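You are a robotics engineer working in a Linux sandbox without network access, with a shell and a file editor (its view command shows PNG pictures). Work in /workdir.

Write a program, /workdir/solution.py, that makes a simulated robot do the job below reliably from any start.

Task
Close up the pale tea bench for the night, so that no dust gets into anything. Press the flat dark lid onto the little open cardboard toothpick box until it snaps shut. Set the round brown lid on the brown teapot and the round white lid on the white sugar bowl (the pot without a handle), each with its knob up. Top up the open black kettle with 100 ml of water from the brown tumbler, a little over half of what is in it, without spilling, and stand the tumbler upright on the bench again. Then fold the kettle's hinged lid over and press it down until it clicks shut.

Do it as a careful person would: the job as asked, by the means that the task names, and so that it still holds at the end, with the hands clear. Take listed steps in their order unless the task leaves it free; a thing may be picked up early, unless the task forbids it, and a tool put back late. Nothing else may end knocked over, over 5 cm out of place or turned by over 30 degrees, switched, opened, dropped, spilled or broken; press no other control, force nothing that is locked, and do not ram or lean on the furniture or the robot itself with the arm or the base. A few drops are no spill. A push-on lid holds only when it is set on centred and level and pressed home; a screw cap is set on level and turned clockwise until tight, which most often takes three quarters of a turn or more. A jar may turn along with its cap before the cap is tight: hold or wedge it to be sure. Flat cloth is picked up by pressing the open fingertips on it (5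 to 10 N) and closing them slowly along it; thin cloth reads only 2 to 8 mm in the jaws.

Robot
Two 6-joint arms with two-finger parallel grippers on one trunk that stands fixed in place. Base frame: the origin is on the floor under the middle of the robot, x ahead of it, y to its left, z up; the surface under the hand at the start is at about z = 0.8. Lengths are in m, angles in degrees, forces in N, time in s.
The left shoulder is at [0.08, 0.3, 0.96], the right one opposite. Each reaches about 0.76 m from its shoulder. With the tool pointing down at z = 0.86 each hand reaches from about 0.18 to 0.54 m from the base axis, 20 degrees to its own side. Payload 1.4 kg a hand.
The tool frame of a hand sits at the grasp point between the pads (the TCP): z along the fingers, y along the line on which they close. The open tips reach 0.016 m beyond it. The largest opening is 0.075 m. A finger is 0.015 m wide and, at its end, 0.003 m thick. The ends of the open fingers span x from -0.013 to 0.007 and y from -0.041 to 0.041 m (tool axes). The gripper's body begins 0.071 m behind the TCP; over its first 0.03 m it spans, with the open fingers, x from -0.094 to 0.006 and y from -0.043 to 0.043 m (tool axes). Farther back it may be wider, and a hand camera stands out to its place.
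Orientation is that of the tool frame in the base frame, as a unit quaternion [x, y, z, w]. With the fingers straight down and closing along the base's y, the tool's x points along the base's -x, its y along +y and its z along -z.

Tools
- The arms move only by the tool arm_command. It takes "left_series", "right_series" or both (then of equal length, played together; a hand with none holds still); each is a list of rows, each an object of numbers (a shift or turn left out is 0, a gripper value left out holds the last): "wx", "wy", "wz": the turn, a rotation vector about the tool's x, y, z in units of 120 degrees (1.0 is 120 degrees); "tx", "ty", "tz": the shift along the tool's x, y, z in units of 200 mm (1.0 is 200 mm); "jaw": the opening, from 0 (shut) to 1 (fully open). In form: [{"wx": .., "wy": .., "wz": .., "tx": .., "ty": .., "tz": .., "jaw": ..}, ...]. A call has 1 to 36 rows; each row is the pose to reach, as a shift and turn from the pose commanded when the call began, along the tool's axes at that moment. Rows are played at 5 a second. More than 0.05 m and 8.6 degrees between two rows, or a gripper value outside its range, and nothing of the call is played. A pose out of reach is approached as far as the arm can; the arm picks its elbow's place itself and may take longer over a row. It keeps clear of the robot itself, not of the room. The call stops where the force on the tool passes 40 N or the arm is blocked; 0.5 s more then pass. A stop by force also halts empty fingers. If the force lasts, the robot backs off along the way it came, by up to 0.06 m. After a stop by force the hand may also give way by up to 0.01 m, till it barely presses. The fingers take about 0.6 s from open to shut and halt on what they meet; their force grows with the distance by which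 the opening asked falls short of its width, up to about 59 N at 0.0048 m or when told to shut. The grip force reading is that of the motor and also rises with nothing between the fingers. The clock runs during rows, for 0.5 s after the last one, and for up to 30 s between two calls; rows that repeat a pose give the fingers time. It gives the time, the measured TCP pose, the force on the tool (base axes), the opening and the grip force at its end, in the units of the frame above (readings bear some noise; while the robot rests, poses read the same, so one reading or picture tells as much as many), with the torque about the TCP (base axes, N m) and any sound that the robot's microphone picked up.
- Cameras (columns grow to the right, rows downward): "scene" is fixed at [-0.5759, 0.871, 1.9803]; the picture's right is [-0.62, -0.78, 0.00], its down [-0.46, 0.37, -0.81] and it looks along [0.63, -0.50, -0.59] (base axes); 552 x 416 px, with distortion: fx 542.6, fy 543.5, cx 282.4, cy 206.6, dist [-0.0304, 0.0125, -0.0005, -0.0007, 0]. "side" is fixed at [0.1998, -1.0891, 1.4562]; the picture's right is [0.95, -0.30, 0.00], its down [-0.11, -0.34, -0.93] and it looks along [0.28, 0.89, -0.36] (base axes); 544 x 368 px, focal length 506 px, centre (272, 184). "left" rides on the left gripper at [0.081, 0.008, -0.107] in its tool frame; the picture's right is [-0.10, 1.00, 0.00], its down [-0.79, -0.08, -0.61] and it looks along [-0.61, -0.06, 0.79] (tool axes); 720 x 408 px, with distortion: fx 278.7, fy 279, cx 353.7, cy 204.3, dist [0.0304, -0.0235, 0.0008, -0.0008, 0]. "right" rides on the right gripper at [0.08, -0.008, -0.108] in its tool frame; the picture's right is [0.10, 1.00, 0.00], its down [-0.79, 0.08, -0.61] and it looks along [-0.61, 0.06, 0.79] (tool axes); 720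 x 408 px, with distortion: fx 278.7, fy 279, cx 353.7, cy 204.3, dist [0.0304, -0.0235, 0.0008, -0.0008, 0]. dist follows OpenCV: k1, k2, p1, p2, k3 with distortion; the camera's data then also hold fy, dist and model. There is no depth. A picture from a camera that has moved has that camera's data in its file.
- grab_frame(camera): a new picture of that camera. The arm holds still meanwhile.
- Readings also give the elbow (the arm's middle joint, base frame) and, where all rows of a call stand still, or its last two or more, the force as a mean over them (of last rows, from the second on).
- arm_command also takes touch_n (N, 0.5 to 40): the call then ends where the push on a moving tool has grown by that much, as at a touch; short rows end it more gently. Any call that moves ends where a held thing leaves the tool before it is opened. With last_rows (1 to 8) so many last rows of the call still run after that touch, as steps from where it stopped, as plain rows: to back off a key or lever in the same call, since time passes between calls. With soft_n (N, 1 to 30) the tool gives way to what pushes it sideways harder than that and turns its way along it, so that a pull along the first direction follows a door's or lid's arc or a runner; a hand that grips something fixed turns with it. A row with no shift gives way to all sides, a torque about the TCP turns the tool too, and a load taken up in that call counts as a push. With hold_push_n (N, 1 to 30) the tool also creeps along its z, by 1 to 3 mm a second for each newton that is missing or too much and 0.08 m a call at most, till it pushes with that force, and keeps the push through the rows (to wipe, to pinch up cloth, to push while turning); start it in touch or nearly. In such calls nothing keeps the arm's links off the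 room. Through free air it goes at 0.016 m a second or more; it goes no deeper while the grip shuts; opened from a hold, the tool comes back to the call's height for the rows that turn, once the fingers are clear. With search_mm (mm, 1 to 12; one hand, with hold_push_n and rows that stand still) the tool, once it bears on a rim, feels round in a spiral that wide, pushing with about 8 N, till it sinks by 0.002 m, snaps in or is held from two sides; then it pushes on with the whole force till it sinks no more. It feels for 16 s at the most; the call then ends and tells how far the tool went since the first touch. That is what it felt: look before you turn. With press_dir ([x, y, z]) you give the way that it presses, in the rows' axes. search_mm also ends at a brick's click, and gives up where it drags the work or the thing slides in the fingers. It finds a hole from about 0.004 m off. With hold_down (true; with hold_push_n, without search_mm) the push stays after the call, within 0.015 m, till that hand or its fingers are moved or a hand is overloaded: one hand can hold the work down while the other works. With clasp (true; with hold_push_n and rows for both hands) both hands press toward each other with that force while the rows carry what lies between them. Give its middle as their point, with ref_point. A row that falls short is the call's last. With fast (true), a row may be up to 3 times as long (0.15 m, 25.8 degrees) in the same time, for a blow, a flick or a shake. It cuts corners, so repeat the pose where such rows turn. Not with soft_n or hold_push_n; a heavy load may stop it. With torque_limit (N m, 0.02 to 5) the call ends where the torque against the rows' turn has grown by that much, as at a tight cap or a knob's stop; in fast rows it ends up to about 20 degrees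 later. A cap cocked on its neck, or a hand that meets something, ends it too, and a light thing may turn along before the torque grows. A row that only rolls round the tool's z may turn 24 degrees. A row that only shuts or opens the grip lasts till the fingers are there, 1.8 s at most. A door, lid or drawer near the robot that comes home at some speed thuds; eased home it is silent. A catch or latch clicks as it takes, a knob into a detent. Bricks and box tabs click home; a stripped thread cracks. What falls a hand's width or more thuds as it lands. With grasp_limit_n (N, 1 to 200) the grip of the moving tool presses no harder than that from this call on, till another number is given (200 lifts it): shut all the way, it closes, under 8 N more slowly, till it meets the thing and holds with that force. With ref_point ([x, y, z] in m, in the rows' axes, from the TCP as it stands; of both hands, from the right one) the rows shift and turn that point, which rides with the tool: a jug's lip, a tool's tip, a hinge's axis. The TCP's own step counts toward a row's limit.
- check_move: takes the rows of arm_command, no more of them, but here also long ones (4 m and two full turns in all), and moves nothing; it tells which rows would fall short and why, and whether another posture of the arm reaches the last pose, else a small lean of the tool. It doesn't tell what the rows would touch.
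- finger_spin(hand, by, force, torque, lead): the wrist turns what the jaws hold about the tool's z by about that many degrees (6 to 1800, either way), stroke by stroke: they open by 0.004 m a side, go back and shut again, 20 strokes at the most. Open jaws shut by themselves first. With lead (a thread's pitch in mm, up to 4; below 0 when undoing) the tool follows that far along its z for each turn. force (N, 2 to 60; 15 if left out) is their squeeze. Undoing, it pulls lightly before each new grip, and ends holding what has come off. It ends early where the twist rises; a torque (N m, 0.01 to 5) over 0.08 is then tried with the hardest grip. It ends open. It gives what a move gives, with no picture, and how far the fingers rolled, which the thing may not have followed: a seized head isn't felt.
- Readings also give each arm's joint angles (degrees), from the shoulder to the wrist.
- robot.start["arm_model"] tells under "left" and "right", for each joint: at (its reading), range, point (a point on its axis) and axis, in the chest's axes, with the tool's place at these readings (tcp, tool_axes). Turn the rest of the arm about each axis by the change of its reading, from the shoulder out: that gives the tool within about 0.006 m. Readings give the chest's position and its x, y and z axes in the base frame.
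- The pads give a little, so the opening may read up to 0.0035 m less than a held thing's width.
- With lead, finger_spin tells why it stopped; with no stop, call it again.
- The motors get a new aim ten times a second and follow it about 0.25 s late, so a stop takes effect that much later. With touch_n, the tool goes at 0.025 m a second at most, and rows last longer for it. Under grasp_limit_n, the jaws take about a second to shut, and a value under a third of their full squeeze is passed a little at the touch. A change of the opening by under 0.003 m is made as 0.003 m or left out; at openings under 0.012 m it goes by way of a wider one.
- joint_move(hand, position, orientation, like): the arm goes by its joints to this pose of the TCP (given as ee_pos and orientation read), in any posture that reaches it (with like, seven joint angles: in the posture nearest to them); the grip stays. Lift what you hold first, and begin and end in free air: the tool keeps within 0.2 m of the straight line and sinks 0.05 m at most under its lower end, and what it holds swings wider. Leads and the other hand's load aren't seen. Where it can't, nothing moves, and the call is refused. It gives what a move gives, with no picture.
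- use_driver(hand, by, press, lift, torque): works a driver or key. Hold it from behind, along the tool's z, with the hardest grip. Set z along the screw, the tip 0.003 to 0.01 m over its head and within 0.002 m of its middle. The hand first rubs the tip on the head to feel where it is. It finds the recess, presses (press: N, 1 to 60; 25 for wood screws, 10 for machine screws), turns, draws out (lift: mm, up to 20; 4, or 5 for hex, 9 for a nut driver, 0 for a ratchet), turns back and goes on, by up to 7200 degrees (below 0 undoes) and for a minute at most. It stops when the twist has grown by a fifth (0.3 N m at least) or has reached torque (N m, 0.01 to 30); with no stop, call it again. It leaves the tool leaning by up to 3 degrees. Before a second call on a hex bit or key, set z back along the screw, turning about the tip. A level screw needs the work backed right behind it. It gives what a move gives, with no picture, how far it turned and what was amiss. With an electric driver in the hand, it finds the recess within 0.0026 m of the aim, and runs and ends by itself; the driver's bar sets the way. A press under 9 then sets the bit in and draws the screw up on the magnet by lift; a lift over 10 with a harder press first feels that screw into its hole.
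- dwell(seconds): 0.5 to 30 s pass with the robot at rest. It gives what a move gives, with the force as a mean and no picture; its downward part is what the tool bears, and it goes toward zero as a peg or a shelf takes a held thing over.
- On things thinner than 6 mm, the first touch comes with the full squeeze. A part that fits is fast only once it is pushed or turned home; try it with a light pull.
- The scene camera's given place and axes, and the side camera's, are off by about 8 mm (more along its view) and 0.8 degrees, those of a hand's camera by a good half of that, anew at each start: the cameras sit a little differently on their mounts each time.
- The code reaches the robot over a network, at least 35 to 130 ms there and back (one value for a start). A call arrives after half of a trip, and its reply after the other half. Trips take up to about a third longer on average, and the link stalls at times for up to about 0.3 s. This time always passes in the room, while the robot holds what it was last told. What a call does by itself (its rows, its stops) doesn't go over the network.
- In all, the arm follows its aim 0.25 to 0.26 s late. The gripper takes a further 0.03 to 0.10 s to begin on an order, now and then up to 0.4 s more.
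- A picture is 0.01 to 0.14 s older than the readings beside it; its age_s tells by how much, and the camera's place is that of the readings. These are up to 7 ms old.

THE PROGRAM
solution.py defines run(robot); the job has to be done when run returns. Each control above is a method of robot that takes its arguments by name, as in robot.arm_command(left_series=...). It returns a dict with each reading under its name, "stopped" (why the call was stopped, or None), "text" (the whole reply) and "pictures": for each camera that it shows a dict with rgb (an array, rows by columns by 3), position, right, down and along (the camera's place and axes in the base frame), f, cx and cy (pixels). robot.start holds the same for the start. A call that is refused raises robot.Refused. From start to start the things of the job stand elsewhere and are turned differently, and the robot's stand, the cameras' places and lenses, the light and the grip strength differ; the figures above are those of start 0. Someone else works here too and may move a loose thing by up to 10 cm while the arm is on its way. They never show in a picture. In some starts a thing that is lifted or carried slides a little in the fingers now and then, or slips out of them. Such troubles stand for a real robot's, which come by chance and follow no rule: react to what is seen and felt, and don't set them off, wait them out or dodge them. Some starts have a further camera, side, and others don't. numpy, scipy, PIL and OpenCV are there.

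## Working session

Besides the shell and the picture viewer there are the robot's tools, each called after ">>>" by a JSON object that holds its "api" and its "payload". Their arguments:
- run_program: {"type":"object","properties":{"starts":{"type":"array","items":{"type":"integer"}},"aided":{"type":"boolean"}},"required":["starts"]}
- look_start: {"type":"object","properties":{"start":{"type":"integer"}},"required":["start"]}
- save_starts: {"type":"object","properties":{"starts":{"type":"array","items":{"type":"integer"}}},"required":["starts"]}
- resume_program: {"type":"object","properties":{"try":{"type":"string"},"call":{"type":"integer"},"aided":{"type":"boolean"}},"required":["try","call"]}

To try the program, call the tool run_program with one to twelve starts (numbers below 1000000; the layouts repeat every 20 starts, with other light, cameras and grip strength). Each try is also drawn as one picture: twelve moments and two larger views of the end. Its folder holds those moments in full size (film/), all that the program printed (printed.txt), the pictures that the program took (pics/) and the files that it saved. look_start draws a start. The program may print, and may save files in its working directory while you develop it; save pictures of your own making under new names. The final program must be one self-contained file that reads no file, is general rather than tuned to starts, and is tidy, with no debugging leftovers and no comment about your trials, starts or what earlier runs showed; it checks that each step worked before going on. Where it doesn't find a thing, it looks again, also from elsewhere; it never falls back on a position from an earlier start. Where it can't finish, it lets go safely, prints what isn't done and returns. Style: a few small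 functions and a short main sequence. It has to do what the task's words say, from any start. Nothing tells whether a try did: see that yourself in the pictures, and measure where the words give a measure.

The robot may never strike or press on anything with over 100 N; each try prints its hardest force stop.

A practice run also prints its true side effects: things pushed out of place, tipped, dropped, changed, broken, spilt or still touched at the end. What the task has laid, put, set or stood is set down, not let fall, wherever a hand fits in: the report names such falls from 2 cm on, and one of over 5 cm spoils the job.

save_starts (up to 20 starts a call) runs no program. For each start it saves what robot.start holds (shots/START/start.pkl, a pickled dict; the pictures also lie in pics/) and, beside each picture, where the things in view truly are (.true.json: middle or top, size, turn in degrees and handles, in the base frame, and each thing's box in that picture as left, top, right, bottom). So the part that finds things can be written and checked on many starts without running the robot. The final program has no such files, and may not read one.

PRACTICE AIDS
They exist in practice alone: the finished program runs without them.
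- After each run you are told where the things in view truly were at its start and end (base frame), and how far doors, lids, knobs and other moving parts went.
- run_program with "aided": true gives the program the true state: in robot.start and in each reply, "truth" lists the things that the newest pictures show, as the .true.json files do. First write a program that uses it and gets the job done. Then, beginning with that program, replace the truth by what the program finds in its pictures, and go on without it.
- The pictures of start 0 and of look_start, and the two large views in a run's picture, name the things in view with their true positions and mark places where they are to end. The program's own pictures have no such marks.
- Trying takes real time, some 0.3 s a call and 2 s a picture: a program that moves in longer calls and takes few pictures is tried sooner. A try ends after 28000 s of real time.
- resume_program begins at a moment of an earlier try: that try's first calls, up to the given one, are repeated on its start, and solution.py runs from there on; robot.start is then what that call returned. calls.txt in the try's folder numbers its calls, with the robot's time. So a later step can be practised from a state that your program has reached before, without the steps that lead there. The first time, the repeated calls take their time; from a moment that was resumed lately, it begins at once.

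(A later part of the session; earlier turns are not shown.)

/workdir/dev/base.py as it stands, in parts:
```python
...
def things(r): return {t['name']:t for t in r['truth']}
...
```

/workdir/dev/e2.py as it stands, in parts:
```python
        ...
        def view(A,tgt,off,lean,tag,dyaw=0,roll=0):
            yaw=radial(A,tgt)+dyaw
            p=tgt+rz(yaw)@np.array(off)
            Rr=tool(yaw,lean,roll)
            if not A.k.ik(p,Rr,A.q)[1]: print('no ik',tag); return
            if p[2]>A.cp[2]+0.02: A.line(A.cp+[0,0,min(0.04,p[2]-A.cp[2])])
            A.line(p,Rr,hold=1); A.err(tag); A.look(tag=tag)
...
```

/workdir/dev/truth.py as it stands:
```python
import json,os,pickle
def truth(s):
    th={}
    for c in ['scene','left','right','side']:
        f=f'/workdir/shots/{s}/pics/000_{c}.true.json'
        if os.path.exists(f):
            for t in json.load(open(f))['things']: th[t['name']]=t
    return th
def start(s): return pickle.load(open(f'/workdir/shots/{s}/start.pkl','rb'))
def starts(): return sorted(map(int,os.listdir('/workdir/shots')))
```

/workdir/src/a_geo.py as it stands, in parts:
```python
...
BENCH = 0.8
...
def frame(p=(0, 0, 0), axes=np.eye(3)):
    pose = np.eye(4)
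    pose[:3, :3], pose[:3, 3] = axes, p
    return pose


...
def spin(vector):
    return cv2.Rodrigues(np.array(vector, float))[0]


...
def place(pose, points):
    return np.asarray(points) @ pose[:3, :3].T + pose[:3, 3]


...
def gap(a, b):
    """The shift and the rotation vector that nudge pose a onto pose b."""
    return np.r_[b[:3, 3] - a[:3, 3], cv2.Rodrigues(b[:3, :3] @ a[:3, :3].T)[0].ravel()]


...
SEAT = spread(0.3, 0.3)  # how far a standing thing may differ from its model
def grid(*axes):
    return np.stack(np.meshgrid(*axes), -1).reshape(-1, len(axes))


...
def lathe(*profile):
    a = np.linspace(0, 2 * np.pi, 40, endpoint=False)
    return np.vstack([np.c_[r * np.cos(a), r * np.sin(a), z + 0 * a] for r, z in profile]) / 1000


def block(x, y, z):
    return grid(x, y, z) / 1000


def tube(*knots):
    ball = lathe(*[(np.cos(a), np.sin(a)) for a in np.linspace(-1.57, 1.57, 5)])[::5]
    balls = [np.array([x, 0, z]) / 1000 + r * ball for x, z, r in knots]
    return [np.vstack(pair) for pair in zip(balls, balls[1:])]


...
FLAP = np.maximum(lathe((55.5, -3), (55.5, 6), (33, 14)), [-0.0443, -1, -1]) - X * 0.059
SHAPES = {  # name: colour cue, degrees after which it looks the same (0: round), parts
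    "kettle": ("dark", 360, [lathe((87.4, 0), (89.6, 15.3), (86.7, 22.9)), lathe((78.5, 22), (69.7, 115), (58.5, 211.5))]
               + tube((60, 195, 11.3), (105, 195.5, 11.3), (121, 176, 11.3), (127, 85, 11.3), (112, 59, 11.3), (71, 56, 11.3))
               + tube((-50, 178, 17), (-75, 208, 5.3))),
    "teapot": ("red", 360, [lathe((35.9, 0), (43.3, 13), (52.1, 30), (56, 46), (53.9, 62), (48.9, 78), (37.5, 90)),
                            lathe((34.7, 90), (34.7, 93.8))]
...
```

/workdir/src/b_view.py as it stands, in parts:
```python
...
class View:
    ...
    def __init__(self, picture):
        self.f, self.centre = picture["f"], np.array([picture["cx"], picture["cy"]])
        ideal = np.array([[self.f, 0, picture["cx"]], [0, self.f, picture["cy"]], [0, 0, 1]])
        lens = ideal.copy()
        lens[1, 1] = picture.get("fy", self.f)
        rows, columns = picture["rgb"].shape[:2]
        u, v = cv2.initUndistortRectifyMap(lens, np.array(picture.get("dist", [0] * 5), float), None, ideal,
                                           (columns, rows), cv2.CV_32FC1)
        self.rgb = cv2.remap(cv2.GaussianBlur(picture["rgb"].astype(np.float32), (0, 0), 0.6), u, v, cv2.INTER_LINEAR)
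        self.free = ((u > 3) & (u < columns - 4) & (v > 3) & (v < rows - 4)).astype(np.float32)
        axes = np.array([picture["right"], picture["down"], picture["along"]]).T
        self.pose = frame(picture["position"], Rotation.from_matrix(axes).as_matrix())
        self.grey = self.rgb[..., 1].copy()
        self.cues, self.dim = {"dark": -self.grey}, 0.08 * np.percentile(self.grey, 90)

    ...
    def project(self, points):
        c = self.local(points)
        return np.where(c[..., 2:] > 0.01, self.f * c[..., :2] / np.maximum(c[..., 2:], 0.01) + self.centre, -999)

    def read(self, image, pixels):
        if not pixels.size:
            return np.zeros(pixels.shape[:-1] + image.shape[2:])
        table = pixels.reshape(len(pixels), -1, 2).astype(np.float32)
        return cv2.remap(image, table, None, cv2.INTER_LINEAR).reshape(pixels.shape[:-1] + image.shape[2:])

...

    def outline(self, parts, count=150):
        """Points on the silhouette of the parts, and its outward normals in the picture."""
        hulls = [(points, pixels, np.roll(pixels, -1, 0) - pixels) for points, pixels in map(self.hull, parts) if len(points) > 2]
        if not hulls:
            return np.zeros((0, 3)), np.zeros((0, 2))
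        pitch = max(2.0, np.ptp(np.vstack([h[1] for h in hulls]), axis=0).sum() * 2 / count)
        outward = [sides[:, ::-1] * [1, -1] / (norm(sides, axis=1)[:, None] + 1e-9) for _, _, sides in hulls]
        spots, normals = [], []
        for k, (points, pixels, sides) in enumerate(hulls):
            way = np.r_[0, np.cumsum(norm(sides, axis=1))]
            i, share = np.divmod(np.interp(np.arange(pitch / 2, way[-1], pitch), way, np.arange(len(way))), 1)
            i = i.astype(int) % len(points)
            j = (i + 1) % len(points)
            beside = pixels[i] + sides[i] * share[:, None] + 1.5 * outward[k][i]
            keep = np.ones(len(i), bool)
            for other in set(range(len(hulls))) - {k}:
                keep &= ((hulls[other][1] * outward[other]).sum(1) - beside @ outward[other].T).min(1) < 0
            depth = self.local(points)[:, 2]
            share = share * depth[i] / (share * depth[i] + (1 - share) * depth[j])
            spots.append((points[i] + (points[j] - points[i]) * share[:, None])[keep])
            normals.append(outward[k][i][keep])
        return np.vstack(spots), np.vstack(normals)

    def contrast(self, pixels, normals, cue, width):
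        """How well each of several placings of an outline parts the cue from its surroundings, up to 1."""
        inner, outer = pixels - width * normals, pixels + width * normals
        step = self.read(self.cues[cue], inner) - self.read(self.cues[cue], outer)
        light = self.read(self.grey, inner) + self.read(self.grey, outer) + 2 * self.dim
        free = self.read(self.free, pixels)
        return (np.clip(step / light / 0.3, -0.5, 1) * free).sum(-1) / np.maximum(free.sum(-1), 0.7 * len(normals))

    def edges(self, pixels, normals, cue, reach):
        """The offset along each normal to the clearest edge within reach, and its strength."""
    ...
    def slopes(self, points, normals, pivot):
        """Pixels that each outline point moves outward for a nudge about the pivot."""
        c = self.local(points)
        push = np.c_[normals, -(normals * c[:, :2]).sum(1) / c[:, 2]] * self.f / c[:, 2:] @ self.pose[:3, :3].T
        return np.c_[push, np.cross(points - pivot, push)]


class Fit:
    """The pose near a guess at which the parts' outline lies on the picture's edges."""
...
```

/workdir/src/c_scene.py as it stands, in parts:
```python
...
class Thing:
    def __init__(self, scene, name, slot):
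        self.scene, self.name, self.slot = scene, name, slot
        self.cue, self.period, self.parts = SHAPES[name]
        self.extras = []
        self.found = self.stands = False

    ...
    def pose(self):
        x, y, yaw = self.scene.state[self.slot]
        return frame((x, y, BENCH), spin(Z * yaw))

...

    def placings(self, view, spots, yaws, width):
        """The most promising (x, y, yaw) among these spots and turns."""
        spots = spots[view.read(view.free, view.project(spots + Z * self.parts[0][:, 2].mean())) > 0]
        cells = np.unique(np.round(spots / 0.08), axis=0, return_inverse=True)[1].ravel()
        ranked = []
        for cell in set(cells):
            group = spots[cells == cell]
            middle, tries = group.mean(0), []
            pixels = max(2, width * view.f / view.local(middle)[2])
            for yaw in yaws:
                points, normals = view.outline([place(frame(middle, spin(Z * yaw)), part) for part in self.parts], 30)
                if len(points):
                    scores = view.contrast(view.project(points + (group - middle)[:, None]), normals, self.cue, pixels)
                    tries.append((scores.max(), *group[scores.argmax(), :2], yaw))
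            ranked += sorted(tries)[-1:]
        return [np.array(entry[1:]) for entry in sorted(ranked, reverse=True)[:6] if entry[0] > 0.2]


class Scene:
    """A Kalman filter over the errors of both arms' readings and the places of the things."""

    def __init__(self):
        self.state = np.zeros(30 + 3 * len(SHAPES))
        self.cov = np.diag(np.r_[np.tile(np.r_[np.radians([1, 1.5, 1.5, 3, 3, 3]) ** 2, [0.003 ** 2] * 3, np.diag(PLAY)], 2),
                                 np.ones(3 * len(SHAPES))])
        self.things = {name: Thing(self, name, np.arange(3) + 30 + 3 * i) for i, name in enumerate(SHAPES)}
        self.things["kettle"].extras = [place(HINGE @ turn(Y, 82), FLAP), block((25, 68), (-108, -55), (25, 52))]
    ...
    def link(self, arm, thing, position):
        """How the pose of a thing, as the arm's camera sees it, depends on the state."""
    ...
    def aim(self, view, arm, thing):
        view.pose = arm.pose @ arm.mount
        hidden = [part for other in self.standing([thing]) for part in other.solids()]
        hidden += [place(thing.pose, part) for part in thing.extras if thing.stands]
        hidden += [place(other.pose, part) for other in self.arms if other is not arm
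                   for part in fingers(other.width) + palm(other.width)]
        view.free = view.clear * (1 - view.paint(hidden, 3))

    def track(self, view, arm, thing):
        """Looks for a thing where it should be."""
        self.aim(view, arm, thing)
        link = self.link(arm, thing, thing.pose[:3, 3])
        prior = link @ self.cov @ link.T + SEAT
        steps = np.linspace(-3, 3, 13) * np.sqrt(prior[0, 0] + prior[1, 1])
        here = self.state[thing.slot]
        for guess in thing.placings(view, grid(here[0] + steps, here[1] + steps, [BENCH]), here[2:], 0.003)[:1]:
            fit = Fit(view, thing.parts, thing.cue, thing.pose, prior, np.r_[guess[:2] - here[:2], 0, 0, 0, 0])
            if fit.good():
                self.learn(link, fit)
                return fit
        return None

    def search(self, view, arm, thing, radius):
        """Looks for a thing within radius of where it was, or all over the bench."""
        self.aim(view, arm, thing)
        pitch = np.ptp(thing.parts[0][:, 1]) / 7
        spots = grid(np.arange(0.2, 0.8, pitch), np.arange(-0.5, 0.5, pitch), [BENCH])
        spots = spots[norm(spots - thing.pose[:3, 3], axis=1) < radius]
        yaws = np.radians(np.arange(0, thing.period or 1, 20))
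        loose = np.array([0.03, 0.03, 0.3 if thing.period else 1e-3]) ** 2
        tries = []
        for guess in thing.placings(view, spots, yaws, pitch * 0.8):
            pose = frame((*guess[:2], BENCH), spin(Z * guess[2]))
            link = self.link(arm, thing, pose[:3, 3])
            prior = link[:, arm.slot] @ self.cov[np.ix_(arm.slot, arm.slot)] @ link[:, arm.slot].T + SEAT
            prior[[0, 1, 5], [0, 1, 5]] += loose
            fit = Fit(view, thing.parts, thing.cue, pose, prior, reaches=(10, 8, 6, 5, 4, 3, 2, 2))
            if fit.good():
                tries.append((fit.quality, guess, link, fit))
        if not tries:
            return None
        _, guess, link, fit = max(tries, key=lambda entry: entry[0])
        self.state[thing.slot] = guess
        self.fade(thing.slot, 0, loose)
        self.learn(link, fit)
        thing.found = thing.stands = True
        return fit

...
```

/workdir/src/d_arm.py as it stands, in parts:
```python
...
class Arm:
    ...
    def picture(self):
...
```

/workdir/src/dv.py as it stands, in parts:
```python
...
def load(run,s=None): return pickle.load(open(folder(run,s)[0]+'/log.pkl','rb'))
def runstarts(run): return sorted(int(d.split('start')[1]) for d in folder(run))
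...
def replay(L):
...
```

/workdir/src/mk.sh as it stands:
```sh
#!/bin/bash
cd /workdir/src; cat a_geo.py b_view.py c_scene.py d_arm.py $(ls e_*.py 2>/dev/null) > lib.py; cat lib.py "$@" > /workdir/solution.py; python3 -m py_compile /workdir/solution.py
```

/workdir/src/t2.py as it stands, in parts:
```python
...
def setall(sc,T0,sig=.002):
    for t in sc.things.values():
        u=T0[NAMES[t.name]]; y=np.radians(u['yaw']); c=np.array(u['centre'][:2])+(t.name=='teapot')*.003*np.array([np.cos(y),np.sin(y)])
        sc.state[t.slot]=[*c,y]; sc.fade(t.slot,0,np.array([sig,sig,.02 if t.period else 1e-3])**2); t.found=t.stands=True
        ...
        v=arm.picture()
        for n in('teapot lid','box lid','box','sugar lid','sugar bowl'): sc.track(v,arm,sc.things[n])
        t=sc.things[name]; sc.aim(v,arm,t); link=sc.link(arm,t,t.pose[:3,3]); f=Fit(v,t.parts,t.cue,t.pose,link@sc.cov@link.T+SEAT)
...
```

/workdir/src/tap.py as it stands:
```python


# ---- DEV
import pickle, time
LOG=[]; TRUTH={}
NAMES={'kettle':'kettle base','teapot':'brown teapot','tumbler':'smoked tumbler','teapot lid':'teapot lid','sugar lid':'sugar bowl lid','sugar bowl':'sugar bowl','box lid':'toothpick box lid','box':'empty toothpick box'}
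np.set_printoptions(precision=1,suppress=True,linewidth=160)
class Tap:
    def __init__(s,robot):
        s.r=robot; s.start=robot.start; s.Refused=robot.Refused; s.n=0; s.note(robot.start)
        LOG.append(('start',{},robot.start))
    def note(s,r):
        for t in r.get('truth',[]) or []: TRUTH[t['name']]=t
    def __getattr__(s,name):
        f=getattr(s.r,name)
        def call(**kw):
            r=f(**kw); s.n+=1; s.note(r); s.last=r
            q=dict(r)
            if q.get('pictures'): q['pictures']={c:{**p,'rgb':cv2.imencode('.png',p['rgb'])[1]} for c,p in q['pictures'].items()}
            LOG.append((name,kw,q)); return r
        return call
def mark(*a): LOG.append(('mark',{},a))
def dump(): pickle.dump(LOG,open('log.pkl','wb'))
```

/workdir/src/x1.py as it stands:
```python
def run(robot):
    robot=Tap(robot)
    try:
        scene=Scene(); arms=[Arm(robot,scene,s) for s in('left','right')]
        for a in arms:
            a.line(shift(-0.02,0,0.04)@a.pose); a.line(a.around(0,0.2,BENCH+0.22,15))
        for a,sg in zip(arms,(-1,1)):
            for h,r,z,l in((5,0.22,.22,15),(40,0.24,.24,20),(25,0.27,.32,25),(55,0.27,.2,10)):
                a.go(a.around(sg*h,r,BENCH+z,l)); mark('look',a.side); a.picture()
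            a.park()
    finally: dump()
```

View /workdir/view/a.png

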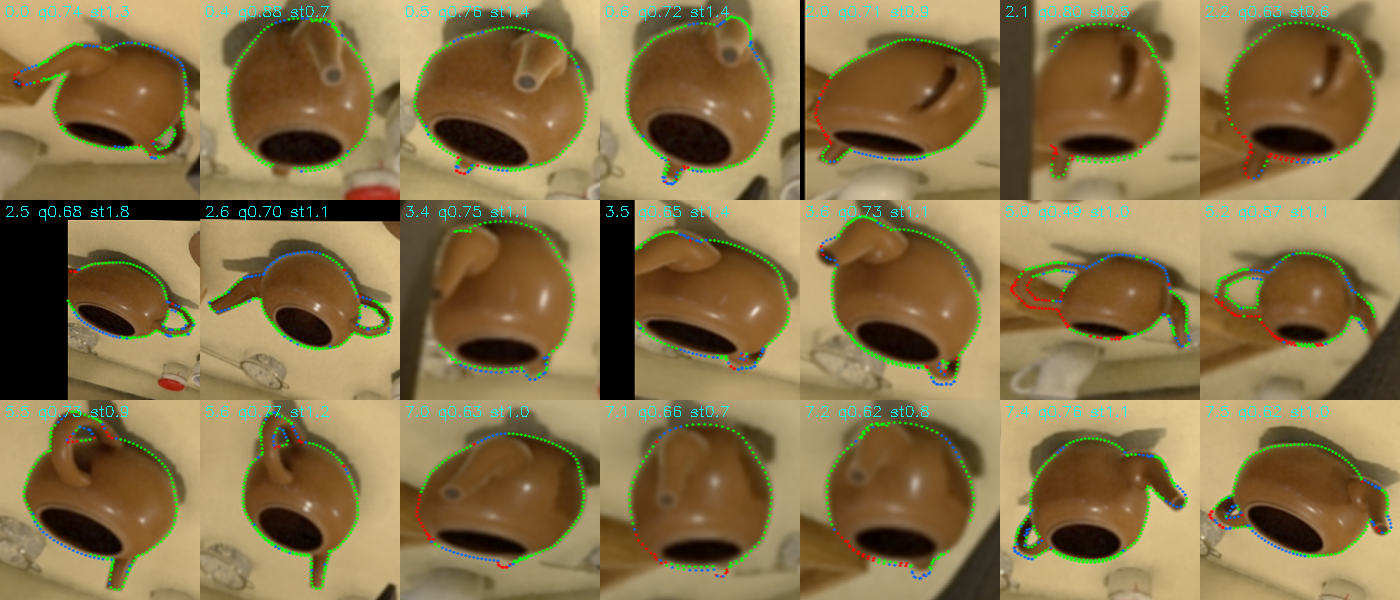

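View /workdir/view/b.png

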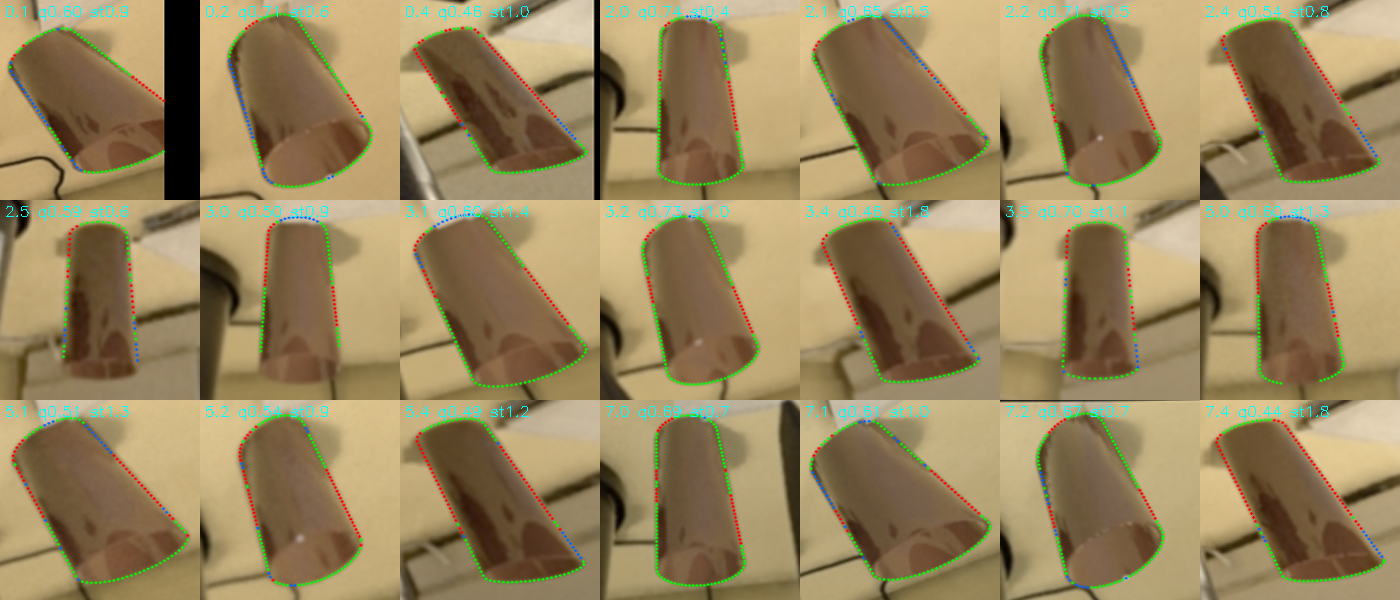

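```bash
cd /workdir/src; cat > t3.py <<'EOF'
from t2 import *
from collections import defaultdict
Q=defaultdict(list)
for s in runstarts(6):
    T0=truth.truth(s)
    for k,(sc,arm,T) in enumerate(replay(load(6,s))):
        if k==0: setall(sc,T0)
        v=arm.picture()
        for n in('teapot lid','box lid','box','sugar lid','sugar bowl'): sc.track(v,arm,sc.things[n])
        for name,t in sc.things.items():
            if name=='box': continue
            sc.aim(v,arm,t); link=sc.link(arm,t,t.pose[:3,3])
            for mix in {'red':[(1,0,0),(1,0,.25),(1,0,.5),(1,0,1),(.5,0,1),(0,0,1)],'white':[(0,1,0),(0,1,-.25),(0,1,.25),(0,1.5,0)],'dark':[(0,0,1),(0,.5,1)]}[t.cue]:
                v.cues['x']=sum(np.float32(w)*v.cues[c] for w,c in zip(mix,('red','white','dark')))
                f=Fit(v,t.parts,'x',t.pose,link@sc.cov@link.T+SEAT)
                if f.shown>.7:
                    X,N=v.outline([place(f.pose,p) for p in t.parts]); uv=v.project(X); o,st=v.edges(uv,N,'x',3); k=(st>.12)&(v.read(v.free,uv)>.99)
                    Q[name,mix].append((f.quality,np.median(o[k]),np.median(abs(o[k])),f.step[2]*1000))
for k,q in sorted(Q.items()): q=np.array(q); print(k,len(q),'q10/50/90 %.2f %.2f %.2f'%tuple(np.percentile(q[:,0],[10,50,90])),'bias %.2f mad %.2f dz %.1f'%tuple(np.nanmean(q[:,1:],0)))
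EOF
python3 t3.py 2>&1 | grep -v Warn
```

```text
('box lid', (0, 0, 1)) 60 q10/50/90 1.00 1.00 1.00 bias -0.08 mad 0.12 dz 0.0
('box lid', (0, 0.5, 1)) 60 q10/50/90 0.99 1.00 1.00 bias -0.09 mad 0.13 dz 0.0
('kettle', (0, 0, 1)) 14 q10/50/90 0.78 0.87 0.88 bias 0.01 mad 0.33 dz -0.1
('kettle', (0, 0.5, 1)) 14 q10/50/90 0.77 0.87 0.88 bias -0.03 mad 0.35 dz -0.2
('sugar bowl', (0, 1, -0.25)) 48 q10/50/90 0.69 0.80 0.89 bias 0.16 mad 0.39 dz 0.5
('sugar bowl', (0, 1, 0)) 48 q10/50/90 0.70 0.81 0.91 bias 0.14 mad 0.36 dz 0.4
('sugar bowl', (0, 1, 0.25)) 48 q10/50/90 0.70 0.80 0.91 bias 0.12 mad 0.34 dz 0.3
('sugar bowl', (0, 1.5, 0)) 48 q10/50/90 0.73 0.82 0.91 bias 0.14 mad 0.37 dz 0.4
('sugar lid', (0, 1, -0.25)) 76 q10/50/90 0.98 0.99 1.00 bias -0.00 mad 0.13 dz 0.1
('sugar lid', (0, 1, 0)) 76 q10/50/90 0.98 0.99 1.00 bias 0.02 mad 0.13 dz 0.1
('sugar lid', (0, 1, 0.25)) 76 q10/50/90 0.97 0.99 1.00 bias 0.05 mad 0.13 dz 0.1
('sugar lid', (0, 1.5, 0)) 76 q10/50/90 0.98 0.99 1.00 bias 0.02 mad 0.13 dz 0.1
('teapot', (0, 0, 1)) 44 q10/50/90 0.56 0.63 0.74 bias -0.23 mad 0.66 dz -1.5
('teapot', (0.5, 0, 1)) 44 q10/50/90 0.60 0.68 0.77 bias -0.23 mad 0.64 dz -1.5
('teapot', (1, 0, 0)) 44 q10/50/90 0.62 0.72 0.78 bias -0.21 mad 0.55 dz -1.1
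('teapot', (1, 0, 0.25)) 44 q10/50/90 0.62 0.71 0.79 bias -0.20 mad 0.56 dz -1.3
('teapot', (1, 0, 0.5)) 44 q10/50/90 0.61 0.71 0.79 bias -0.21 mad 0.59 dz -1.4
('teapot', (1, 0, 1)) 44 q10/50/90 0.61 0.70 0.80 bias -0.22 mad 0.63 dz -1.5
('teapot lid', (0, 0, 1)) 51 q10/50/90 0.63 0.78 0.91 bias 0.30 mad 0.33 dz 0.3
('teapot lid', (0.5, 0, 1)) 51 q10/50/90 0.65 0.80 0.96 bias 0.27 mad 0.31 dz 0.2
('teapot lid', (1, 0, 0)) 51 q10/50/90 0.88 0.96 1.00 bias 0.06 mad 0.24 dz 0.0
('teapot lid', (1, 0, 0.25)) 51 q10/50/90 0.77 0.92 0.99 bias 0.20 mad 0.29 dz 0.1
('teapot lid', (1, 0, 0.5)) 51 q10/50/90 0.73 0.88 0.97 bias 0.24 mad 0.30 dz 0.2
('teapot lid', (1, 0, 1)) 51 q10/50/90 0.68 0.83 0.97 bias 0.26 mad 0.31 dz 0.2
('tumbler', (0, 0, 1)) 37 q10/50/90 0.73 0.78 0.86 bias 0.16 mad 0.47 dz 1.4
('tumbler', (0.5, 0, 1)) 37 q10/50/90 0.73 0.79 0.88 bias 0.16 mad 0.47 dz 1.5
('tumbler', (1, 0, 0)) 38 q10/50/90 0.45 0.60 0.73 bias 0.07 mad 0.38 dz 1.4
('tumbler', (1, 0, 0.25)) 37 q10/50/90 0.67 0.78 0.88 bias 0.14 mad 0.48 dz 1.4
('tumbler', (1, 0, 0.5)) 37 q10/50/90 0.72 0.80 0.88 bias 0.16 mad 0.47 dz 1.5
('tumbler', (1, 0, 1)) 37 q10/50/90 0.73 0.79 0.88 bias 0.16 mad 0.47 dz 1.5
```

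```bash
cd /workdir/src; cat > t4.py <<'EOF'
from t2 import *
from collections import defaultdict
Q=defaultdict(list)
for s in runstarts(6):
    T0=truth.truth(s)
    for k,(sc,arm,T) in enumerate(replay(load(6,s))):
        if k==0: setall(sc,T0,.0005)
        v=arm.picture(); v.cues['brown']=v.cues['red']+v.cues['dark']
        ok=[sc.track(v,arm,sc.things[n]) for n in('box lid','box','sugar lid','teapot lid')]
        if sum(map(bool,ok))<2: continue
        for name,cue in(('teapot','red'),('sugar bowl','white'),('tumbler','brown'),('kettle','dark'),('teapot lid','red'),('sugar lid','white')):
            t=sc.things[name]; sc.aim(v,arm,t); link=sc.link(arm,t,t.pose[:3,3])
            f=Fit(v,t.parts,cue,t.pose,link@sc.cov@link.T+SEAT)
            if f.shown<.7: continue
            X,N=v.outline([place(f.pose,p) for p in t.parts],200); uv=v.project(X); o,st=v.edges(uv,N,cue,4); m=(st>.15)&(v.read(v.free,uv)>.99)
            push=v.slopes(X,N,X)[:,:3]; n=push/norm(push,axis=1)[:,None]; Xl=place(inv(f.pose),X); nl=n@f.pose[:3,:3]
            Q[name].append(np.c_[Xl*1000,nl,o/norm(push,axis=1)*1000,np.full(len(X),s)][m])
Q={k:np.vstack(q) for k,q in Q.items()}; pickle.dump(Q,open('Q.pkl','wb'))
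ims=[]
for name,q in Q.items():
    r=np.hypot(q[:,0],q[:,1]); nr=(q[:,3]*q[:,0]+q[:,4]*q[:,1])/r; ang=np.degrees(np.arctan2(q[:,5],nr)); R={'teapot':57,'kettle':91}.get(name,99); m=r<R
    if name=='teapot': m&=abs(q[:,1])>17
    if name=='kettle': m&=abs(q[:,1])>17
    print(name)
    for a in range(-90,90,12):
        k=m&(ang>=a)&(ang<a+12)
        if k.sum()>15: print('   ang %4d n %4d r %.0f z %.0f  d %.2f  iqr %.2f'%(a+6,k.sum(),np.median(r[k]),np.median(q[k,2]),np.median(q[k,6]),np.subtract(*np.percentile(q[k,6],[75,25]))))
    az=np.degrees(np.arctan2(q[:,1],q[:,0])); print('   az',np.array([np.median(q[m&(abs(ang)<25)&(az>=a)&(az<a+30),6]) for a in range(-180,180,30)]))
EOF
python3 t4.py 2>&1 | grep -v -e Warn -e ret -e out=
```

```text
teapot
   ang  -72 n   19 r 36 z 0  d -1.65  iqr 0.95
   ang  -60 n  128 r 36 z 0  d -2.01  iqr 1.18
   ang  -48 n  173 r 36 z 0  d -1.02  iqr 1.28
   ang  -36 n  141 r 36 z 0  d -1.16  iqr 1.51
   ang  -24 n  573 r 46 z 18  d -1.27  iqr 1.45
   ang  -12 n  324 r 54 z 39  d -0.45  iqr 0.90
   ang    0 n  103 r 56 z 46  d -0.47  iqr 0.72
   ang   12 n  606 r 54 z 62  d -0.31  iqr 0.60
   ang   24 n  114 r 49 z 78  d -0.07  iqr 0.99
   ang   36 n  179 r 49 z 78  d 0.10  iqr 0.74
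   ang   48 n  530 r 37 z 90  d 0.03  iqr 1.27
   ang   60 n  251 r 35 z 94  d -0.76  iqr 1.86
   ang   72 n  178 r 35 z 94  d -0.08  iqr 1.70
   az [-0.3 -0.6 -0.4 -0.3  0.  -0.2 -0.7 -0.5 -0.4 -0.4 -0.4 -0.1]
teapot lid
   ang  -60 n  168 r 34 z 6  d 1.74  iqr 0.80
   ang  -48 n  340 r 34 z 6  d 0.73  iqr 0.97
   ang  -36 n  435 r 34 z 6  d 0.05  iqr 0.83
   ang  -24 n  354 r 34 z 6  d -0.06  iqr 0.67
   ang  -12 n  197 r 34 z 6  d -0.20  iqr 0.38
   ang    0 n  214 r 34 z 8  d -0.16  iqr 0.41
   ang   12 n  185 r 34 z 8  d -0.11  iqr 0.28
   ang   24 n  237 r 34 z 8  d -0.10  iqr 0.18
   ang   36 n  470 r 34 z 8  d -0.03  iqr 0.25
   ang   48 n  545 r 34 z 8  d 0.14  iqr 0.44
   ang   60 n  206 r 34 z 8  d 0.32  iqr 0.41
   az [-0.2 -0.2 -0.2 -0.2 -0.1 -0.1 -0.1 -0.2 -0.1 -0.2 -0.1 -0.1]
sugar lid
   ang  -60 n   48 r 39 z 8  d -0.14  iqr 0.30
   ang  -48 n  595 r 39 z 8  d 0.03  iqr 0.28
   ang  -36 n  972 r 39 z 8  d -0.01  iqr 0.25
   ang  -24 n  548 r 39 z 8  d -0.03  iqr 0.30
   ang  -12 n  348 r 39 z 8  d -0.02  iqr 0.24
   ang    0 n  384 r 39 z 8  d 0.10  iqr 0.32
   ang   12 n  310 r 39 z 10  d 0.07  iqr 0.24
   ang   24 n  411 r 39 z 10  d 0.03  iqr 0.27
   ang   36 n  749 r 39 z 10  d -0.01  iqr 0.33
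   ang   48 n 1169 r 39 z 10  d 0.10  iqr 0.50
   ang   60 n  170 r 39 z 10  d 0.29  iqr 0.80
   az [ 0.1  0.  -0.1  0.   0.1 -0.1  0.   0.   0.  -0.   0.1  0.1]
tumbler
   ang  -60 n  162 r 27 z 0  d -0.70  iqr 0.55
   ang  -48 n  254 r 27 z 0  d -1.07  iqr 1.73
   ang  -36 n  165 r 27 z 0  d -0.38  iqr 0.90
   ang  -24 n   83 r 27 z 0  d -0.02  iqr 0.77
   ang  -12 n   61 r 27 z 0  d 0.57  iqr 0.67
   ang    0 n 2552 r 30 z 70  d 0.58  iqr 1.37
   ang   12 n   28 r 33 z 130  d 0.69  iqr 0.67
   ang   24 n   47 r 33 z 130  d 0.48  iqr 0.64
   ang   36 n   64 r 33 z 130  d 0.17  iqr 0.79
   ang   48 n  158 r 33 z 130  d -0.08  iqr 0.49
   ang   60 n  294 r 33 z 130  d -0.06  iqr 0.40
   ang   72 n  299 r 33 z 130  d -0.06  iqr 0.26
   az [ 1.2 -0.3 -0.2  nan  nan  0.7  0.6 -0.8 -0.5  nan  0.3  0.8]
sugar bowl
   ang  -60 n  102 r 28 z 0  d -0.15  iqr 6.65
   ang  -48 n  283 r 28 z 0  d 0.41  iqr 3.12
   ang  -36 n  418 r 31 z 5  d 0.53  iqr 0.81
   ang  -24 n  454 r 40 z 21  d 0.34  iqr 1.18
   ang  -12 n  367 r 43 z 30  d -1.05  iqr 2.40
   ang    0 n  217 r 39 z 61  d -0.16  iqr 0.85
   ang   12 n  268 r 43 z 40  d -0.21  iqr 1.38
   ang   24 n  415 r 39 z 53  d 0.26  iqr 1.34
   ang   36 n  108 r 39 z 64  d 0.49  iqr 0.62
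   ang   48 n  287 r 37 z 66  d 0.54  iqr 0.68
   ang   60 n  548 r 37 z 66  d 0.41  iqr 0.68
   ang   72 n  140 r 37 z 66  d 0.26  iqr 0.57
   az [-0.6 -0.6 -0.  -0.6  0.  -0.1 -0.1 -0.1 -0.9 -0.1 -0.5  0.1]
kettle
   ang  -48 n  115 r 87 z 0  d 0.23  iqr 0.51
   ang  -36 n  132 r 87 z 0  d 0.46  iqr 0.52
   ang  -24 n   50 r 87 z 0  d 1.05  iqr 0.60
   ang  -12 n   53 r 88 z 1  d 0.42  iqr 2.52
   ang    0 n  209 r 73 z 76  d -0.25  iqr 0.90
   ang   12 n  269 r 65 z 152  d -0.14  iqr 0.71
   ang   24 n   44 r 87 z 23  d 2.35  iqr 1.11
   ang   36 n   26 r 86 z 23  d 2.09  iqr 4.50
   ang   60 n   27 r 58 z 212  d -0.19  iqr 0.60
   ang   72 n  128 r 58 z 212  d -0.05  iqr 0.63
   ang   84 n   18 r 58 z 211  d 0.20  iqr 0.40
   az [ 1.3 -0.1  0.8  nan  nan -0.1 -0.3 -0.4  nan  nan  3.2  1.4]
```

```bash
cd /workdir/src; python3 - <<'EOF'
def sub(p,*pairs):
    s=open(p).read()
    for a,b in zip(pairs[::2],pairs[1::2]):
        assert s.count(a)==1,(p,a,s.count(a)); s=s.replace(a,b)
    open(p,'w').write(s)
open('/workdir/src/ed.py','w').write('''def sub(p,*pairs):
    p='/workdir/src/'+p; s=open(p).read()
    for a,b in zip(pairs[::2],pairs[1::2]):
        assert s.count(a)==1,(p,a,s.count(a)); s=s.replace(a,b)
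    open(p,'w').write(s)
def between(p,a,b,new):
    p='/workdir/src/'+p; s=open(p).read(); assert s.count(a)==1,(a,s.count(a)); i=s.index(a); j=s.index(b,i+1) if b else len(s); open(p,'w').write(s[:i]+new+s[j:])
''')
from ed import *
between('a_geo.py','SHAPES = {',None,'''SHAPES = {  # name: colour cue, degrees after which it looks the same (0: round), body, limbs
    "box lid": ("dark", 180, [block((-31, 31), (-18.5, 18.5), (0, 8))], []),
    "sugar lid": ("white", 0, [lathe((38.7, 7.7), (38.7, 9.7), (24, 15.4), (8, 19.5)), lathe((5.3, 19), (5.3, 28)),
                               lathe((6, 26.5), (9.3, 30), (9.3, 33), (6, 35.9))], []),
    "teapot lid": ("red", 0, [lathe((34, 6.4), (34, 7.9), (22, 14.4), (6, 19.4)), lathe((27.5, 0), (27.5, 7)),
                              lathe((4.1, 19), (4.1, 25)), lathe((4, 24.4), (7.9, 27.4), (7.9, 29.4), (4.5, 32.4))], []),
    "box": ("dark", 180, [block((-30, 30), (-17.5, 17.5), (0, 20))], []),
    "kettle": ("dark", 360, [lathe((78.5, 22), (69.5, 115), (58.5, 211.5)), lathe((87.8, 0), (89.6, 15.3), (87.5, 23.5))],
               tube((60, 195, 11.3), (105, 195.5, 11.3), (121, 176, 11.3), (127, 85, 11.3), (112, 59, 11.3), (71, 56, 11.3))
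               + tube((-50, 178, 17), (-75, 208, 5.3))),
    "teapot": ("red", 360, [lathe((34.3, 0), (42, 13), (51.4, 30), (55.5, 46), (53.6, 62), (48.9, 78), (37.5, 90)),
                            lathe((34.5, 90), (34.5, 93.5))],
               tube((-48.7, 34.4, 16.5), (-72.1, 42.9, 12.7), (-85.2, 68.1, 8.5), (-97.5, 83.6, 6.7))
               + tube((47, 76, 5.2), (73, 82, 5.2), (92, 70, 5.2), (92.5, 49, 5.2), (74, 31, 5.2), (52, 27, 5.2))),
    "tumbler": ("smoke", 0, [lathe((26.3, 0), (28.1, 3), (33.5, 128.5), (33, 130))], []),
    "sugar bowl": ("white", 0, [lathe((28.4, 0), (35.8, 11), (42.3, 24), (43.8, 34), (42.8, 42), (40, 51), (37.8, 58)),
                                lathe((39.1, 60.5), (39.1, 64.4), (37.6, 65.9))], []),
}
''')
sub('b_view.py','''pitch = max(2.0, np.ptp(np.vstack([h[1] for h in hulls]), axis=0).sum() * 2 / count)''','''pitch = max(1.5, norm(hulls[0][2], axis=1).sum() / count)''',
'''def outline(self, parts, count=150):
        """Points on the silhouette of the parts, and its outward normals in the picture."""''','''def outline(self, parts, count=120):
        """Points on the silhouette, as dense as count round the first part, and its normals in the picture."""''',
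'''"""How well each of several placings of an outline parts the cue from its surroundings, up to 1."""''','''"""How well each of several placings of an outline parts the cue from its surroundings."""''',
'''        free = self.read(self.free, pixels)
        return (np.clip(step / light / 0.3, -0.5, 1) * free).sum(-1) / np.maximum(free.sum(-1), 0.7 * len(normals))''','''        return ((np.clip(step / light / 0.2, -0.5, 1) - 0.3) * self.read(self.free, pixels)).sum(-1)''',
'''.astype(np.float32)

    def local''','''.astype(np.float32)
        self.cues["smoke"] = self.cues["red"] - self.grey

    def local''')
between('c_scene.py','    def placings','class Scene','''    def placings(self, view, parts, spots, yaws, width, count):
        """The most promising (x, y, yaw) among these spots and turns."""
        spots = spots[view.read(view.free, view.project(spots + Z * parts[0][:, 2].mean())) > 0]
        cells = np.unique(np.round((spots - spots[:1]) / 0.08), axis=0, return_inverse=True)[1].ravel()
        ranked = []
        for cell in set(cells):
            group = spots[cells == cell]
            middle, tries = group.mean(0), []
            pixels = max(2, width * view.f / view.local(middle)[2])
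            for yaw in yaws:
                points, normals = view.outline([place(frame(middle, spin(Z * yaw)), part) for part in parts], count)
                if len(points):
                    scores = view.contrast(view.project(points + (group - middle)[:, None]), normals, self.cue, pixels)
                    tries.append((scores.max(), *group[scores.argmax(), :2], yaw))
            ranked += sorted(tries)[-1:]
        return [np.array(entry[1:]) for entry in sorted(ranked, reverse=True)[:5] if entry[0] > 0.1 * count]

    def guesses(self, view, radius):
        """Likely (x, y, yaw) within radius of where it was: first by the body, then by handle and spout."""
        pitch = np.ptp(self.body[0][:, 1]) / 7
        spots = grid(np.arange(0.2, 0.8, pitch), np.arange(-0.5, 0.5, pitch), [BENCH])
        spots = spots[norm(spots - self.pose[:3, 3], axis=1) < radius]
        yaws = np.radians(np.arange(0, self.period or 1, 15))
        rough = self.placings(view, self.body, spots, yaws[:1] if self.period == 360 else yaws, pitch * 0.8, 24)
        if self.period < 360:
            return rough
        steps = np.linspace(-pitch, pitch, 11)
        yaws = np.radians(np.arange(0, 360, 7.5))
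        return [guess for x, y, _ in rough[:2]
                for guess in self.placings(view, self.parts, grid(x + steps, y + steps, [BENCH]), yaws, 0.004, 60)[:1]]


''')
sub('c_scene.py','''        self.cue, self.period, self.parts = SHAPES[name]
        self.extras = []''','''        self.cue, self.period, self.body, limbs = SHAPES[name]
        self.parts, self.extras = self.body + limbs, []''',
'''        for guess in thing.placings(view, grid(here[0] + steps, here[1] + steps, [BENCH]), here[2:], 0.003)[:1]:''','''        spots = grid(here[0] + steps, here[1] + steps, [BENCH])
        for guess in thing.placings(view, thing.parts, spots, here[2:], 0.003, 40)[:1]:''',
'''        pitch = np.ptp(thing.parts[0][:, 1]) / 7
        spots = grid(np.arange(0.2, 0.8, pitch), np.arange(-0.5, 0.5, pitch), [BENCH])
        spots = spots[norm(spots - thing.pose[:3, 3], axis=1) < radius]
        yaws = np.radians(np.arange(0, thing.period or 1, 20))
''','','thing.placings(view, spots, yaws, pitch * 0.8)','thing.guesses(view, radius)')
EOF
./mk.sh tap.py x1.py; cat > t5.py <<'EOF'
from t2 import *
import lib
from collections import defaultdict
G=defaultdict(list);B=defaultdict(list); YE=defaultdict(list)
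for s in runstarts(6):
    T0=truth.truth(s)
    for k,(sc,arm,T) in enumerate(replay(load(6,s))):
        if k==0: setall(sc,T0)
        v=arm.picture()
        if k%4:
          for n in('teapot lid','box lid','box','sugar lid'): sc.track(v,arm,sc.things[n])
        for t in sc.things.values():
            v.pose=arm.pose@arm.mount; v.free=v.clear
            for g in t.guesses(v,9):
                pose=frame((*g[:2],BENCH),spin(Z*g[2])); link=sc.link(arm,t,pose[:3,3]); prior=link[:,arm.slot]@sc.cov[np.ix_(arm.slot,arm.slot)]@link[:,arm.slot].T+SEAT; prior[[0,1,5],[0,1,5]]+=np.array([0.03, 0.03, 0.3 if t.period else 1e-3])**2
                f=Fit(v,t.parts,t.cue,pose,prior,reaches=(10,8,6,5,4,3,2,2))
                if f.shown<.55 or f.strain>5: continue
                d=norm(f.pose[:2,3]-t.pose[:2,3]); near=min(sc.things.values(),key=lambda o:norm(o.pose[:2,3]-f.pose[:2,3])); near=near.name if norm(near.pose[:2,3]-f.pose[:2,3])<.05 else '-'
                if d<(.025 if k%4 else .06) and near in(t.name,'-'):
                    G[t.name].append(f.quality)
                    if t.period==360 and f.quality>.6: YE[t.name].append((round(gap(t.pose,f.pose)[5]*57.3),round(f.quality,2),round(f.shown,2)))
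                else: B[t.name].append((round(float(f.quality),2),round(float(f.shown),2),round(float(f.strain),1),s,k,near,*f.pose[:2,3].round(2).tolist()))
        if k%4==0:
          for n in('teapot lid','box lid','box','sugar lid'): sc.track(v,arm,sc.things[n])
for n in SHAPES:
    print(n,len(G[n]),'good q',*['%.2f'%x for x in np.percentile(G[n],[5,25,50,90])]); print('    bad',*sorted(B[n],reverse=True)[:4])
for n,y in YE.items(): print(n,[tuple(map(float,e)) for e in y if abs(e[0])>6],len(y))
EOF
time python3 t5.py
```

```text
box lid 81 good q 0.99 1.00 1.00 1.00
    bad (0.99, 1.0, 1.3, 7, 0, 'box', 0.36, 0.03) (0.96, 1.0, 0.6, 3, 1, 'box', 0.48, -0.03) (0.96, 1.0, 0.4, 3, 1, 'box', 0.48, -0.03) (0.9, 1.0, 0.9, 0, 3, 'box', 0.44, 0.22)
sugar lid 120 good q 0.97 0.98 0.99 1.00
    bad (0.85, 1.0, 0.3, 7, 6, '-', 0.63, -0.26) (0.84, 1.0, 1.6, 8, 4, '-', 0.52, -0.27) (0.82, 1.0, 0.5, 5, 6, '-', 0.68, -0.29) (0.8, 1.0, 0.2, 8, 2, '-', 0.48, -0.44)
teapot lid 82 good q 0.91 0.93 0.95 0.99
    bad (0.88, 0.68, 0.2, 5, 3, 'teapot', 0.58, -0.27) (0.88, 0.68, 0.1, 5, 3, 'teapot', 0.58, -0.27) (0.88, 0.6, 0.4, 8, 6, '-', 0.79, -0.09) (0.79, 0.59, 0.4, 2, 3, '-', 0.43, -0.45)
box 87 good q 0.84 0.98 1.00 1.00
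    bad (0.85, 1.0, 2.4, 7, 4, '-', 0.44, 0.24) (0.85, 1.0, 2.4, 7, 4, '-', 0.44, 0.24) (0.84, 0.69, 1.2, 6, 5, '-', 0.66, 0.11) (0.83, 1.0, 2.3, 5, 4, '-', 0.49, 0.26)
kettle 39 good q 0.69 0.80 0.86 0.89
    bad (0.66, 0.67, 1.4, 8, 4, '-', 0.6, 0.19) (0.66, 0.67, 1.4, 8, 4, '-', 0.6, 0.19) (0.52, 0.85, 1.3, 10, 7, 'kettle', 0.72, 0.06) (0.41, 0.7, 1.0, 4, 6, '-', 0.5, 0.18)
teapot 73 good q 0.53 0.69 0.76 0.83
    bad (0.5, 1.0, 1.6, 9, 0, '-', 0.67, -0.33) (0.49, 1.0, 1.8, 9, 0, '-', 0.67, -0.33) (0.46, 0.77, 0.3, 6, 3, '-', 0.28, -0.12) (0.45, 1.0, 0.3, 10, 7, '-', 0.27, 0.05)
tumbler 104 good q 0.74 0.79 0.85 0.94
    bad (0.81, 1.0, 4.1, 3, 4, '-', 0.57, 0.24) (0.69, 1.0, 3.8, 5, 4, '-', 0.63, 0.33) (0.68, 1.0, 3.9, 5, 4, '-', 0.63, 0.34) (0.67, 1.0, 4.2, 7, 4, '-', 0.6, 0.33)
sugar bowl 98 good q 0.64 0.78 0.81 0.92
    bad (0.72, 0.63, 0.9, 0, 4, '-', 0.73, -0.07) (0.7, 0.62, 1.0, 0, 4, '-', 0.73, -0.07) (0.69, 0.78, 0.6, 9, 4, '-', 0.66, -0.12) (0.69, 0.61, 0.6, 0, 4, '-', 0.74, -0.06)
teapot [(164.0, 0.63, 1.0), (174.0, 0.75, 0.85), (-37.0, 0.7, 0.85), (-177.0, 0.79, 0.78), (83.0, 0.63, 1.0), (29.0, 0.82, 0.7), (-180.0, 0.74, 1.0), (-180.0, 0.74, 1.0), (-32.0, 0.69, 1.0), (178.0, 0.7, 1.0), (-179.0, 0.64, 1.0)] 65
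kettle [(86.0, 0.76, 0.78)] 37
real	2m22.781s
user	2m22.755s
sys	0m0.468s
```

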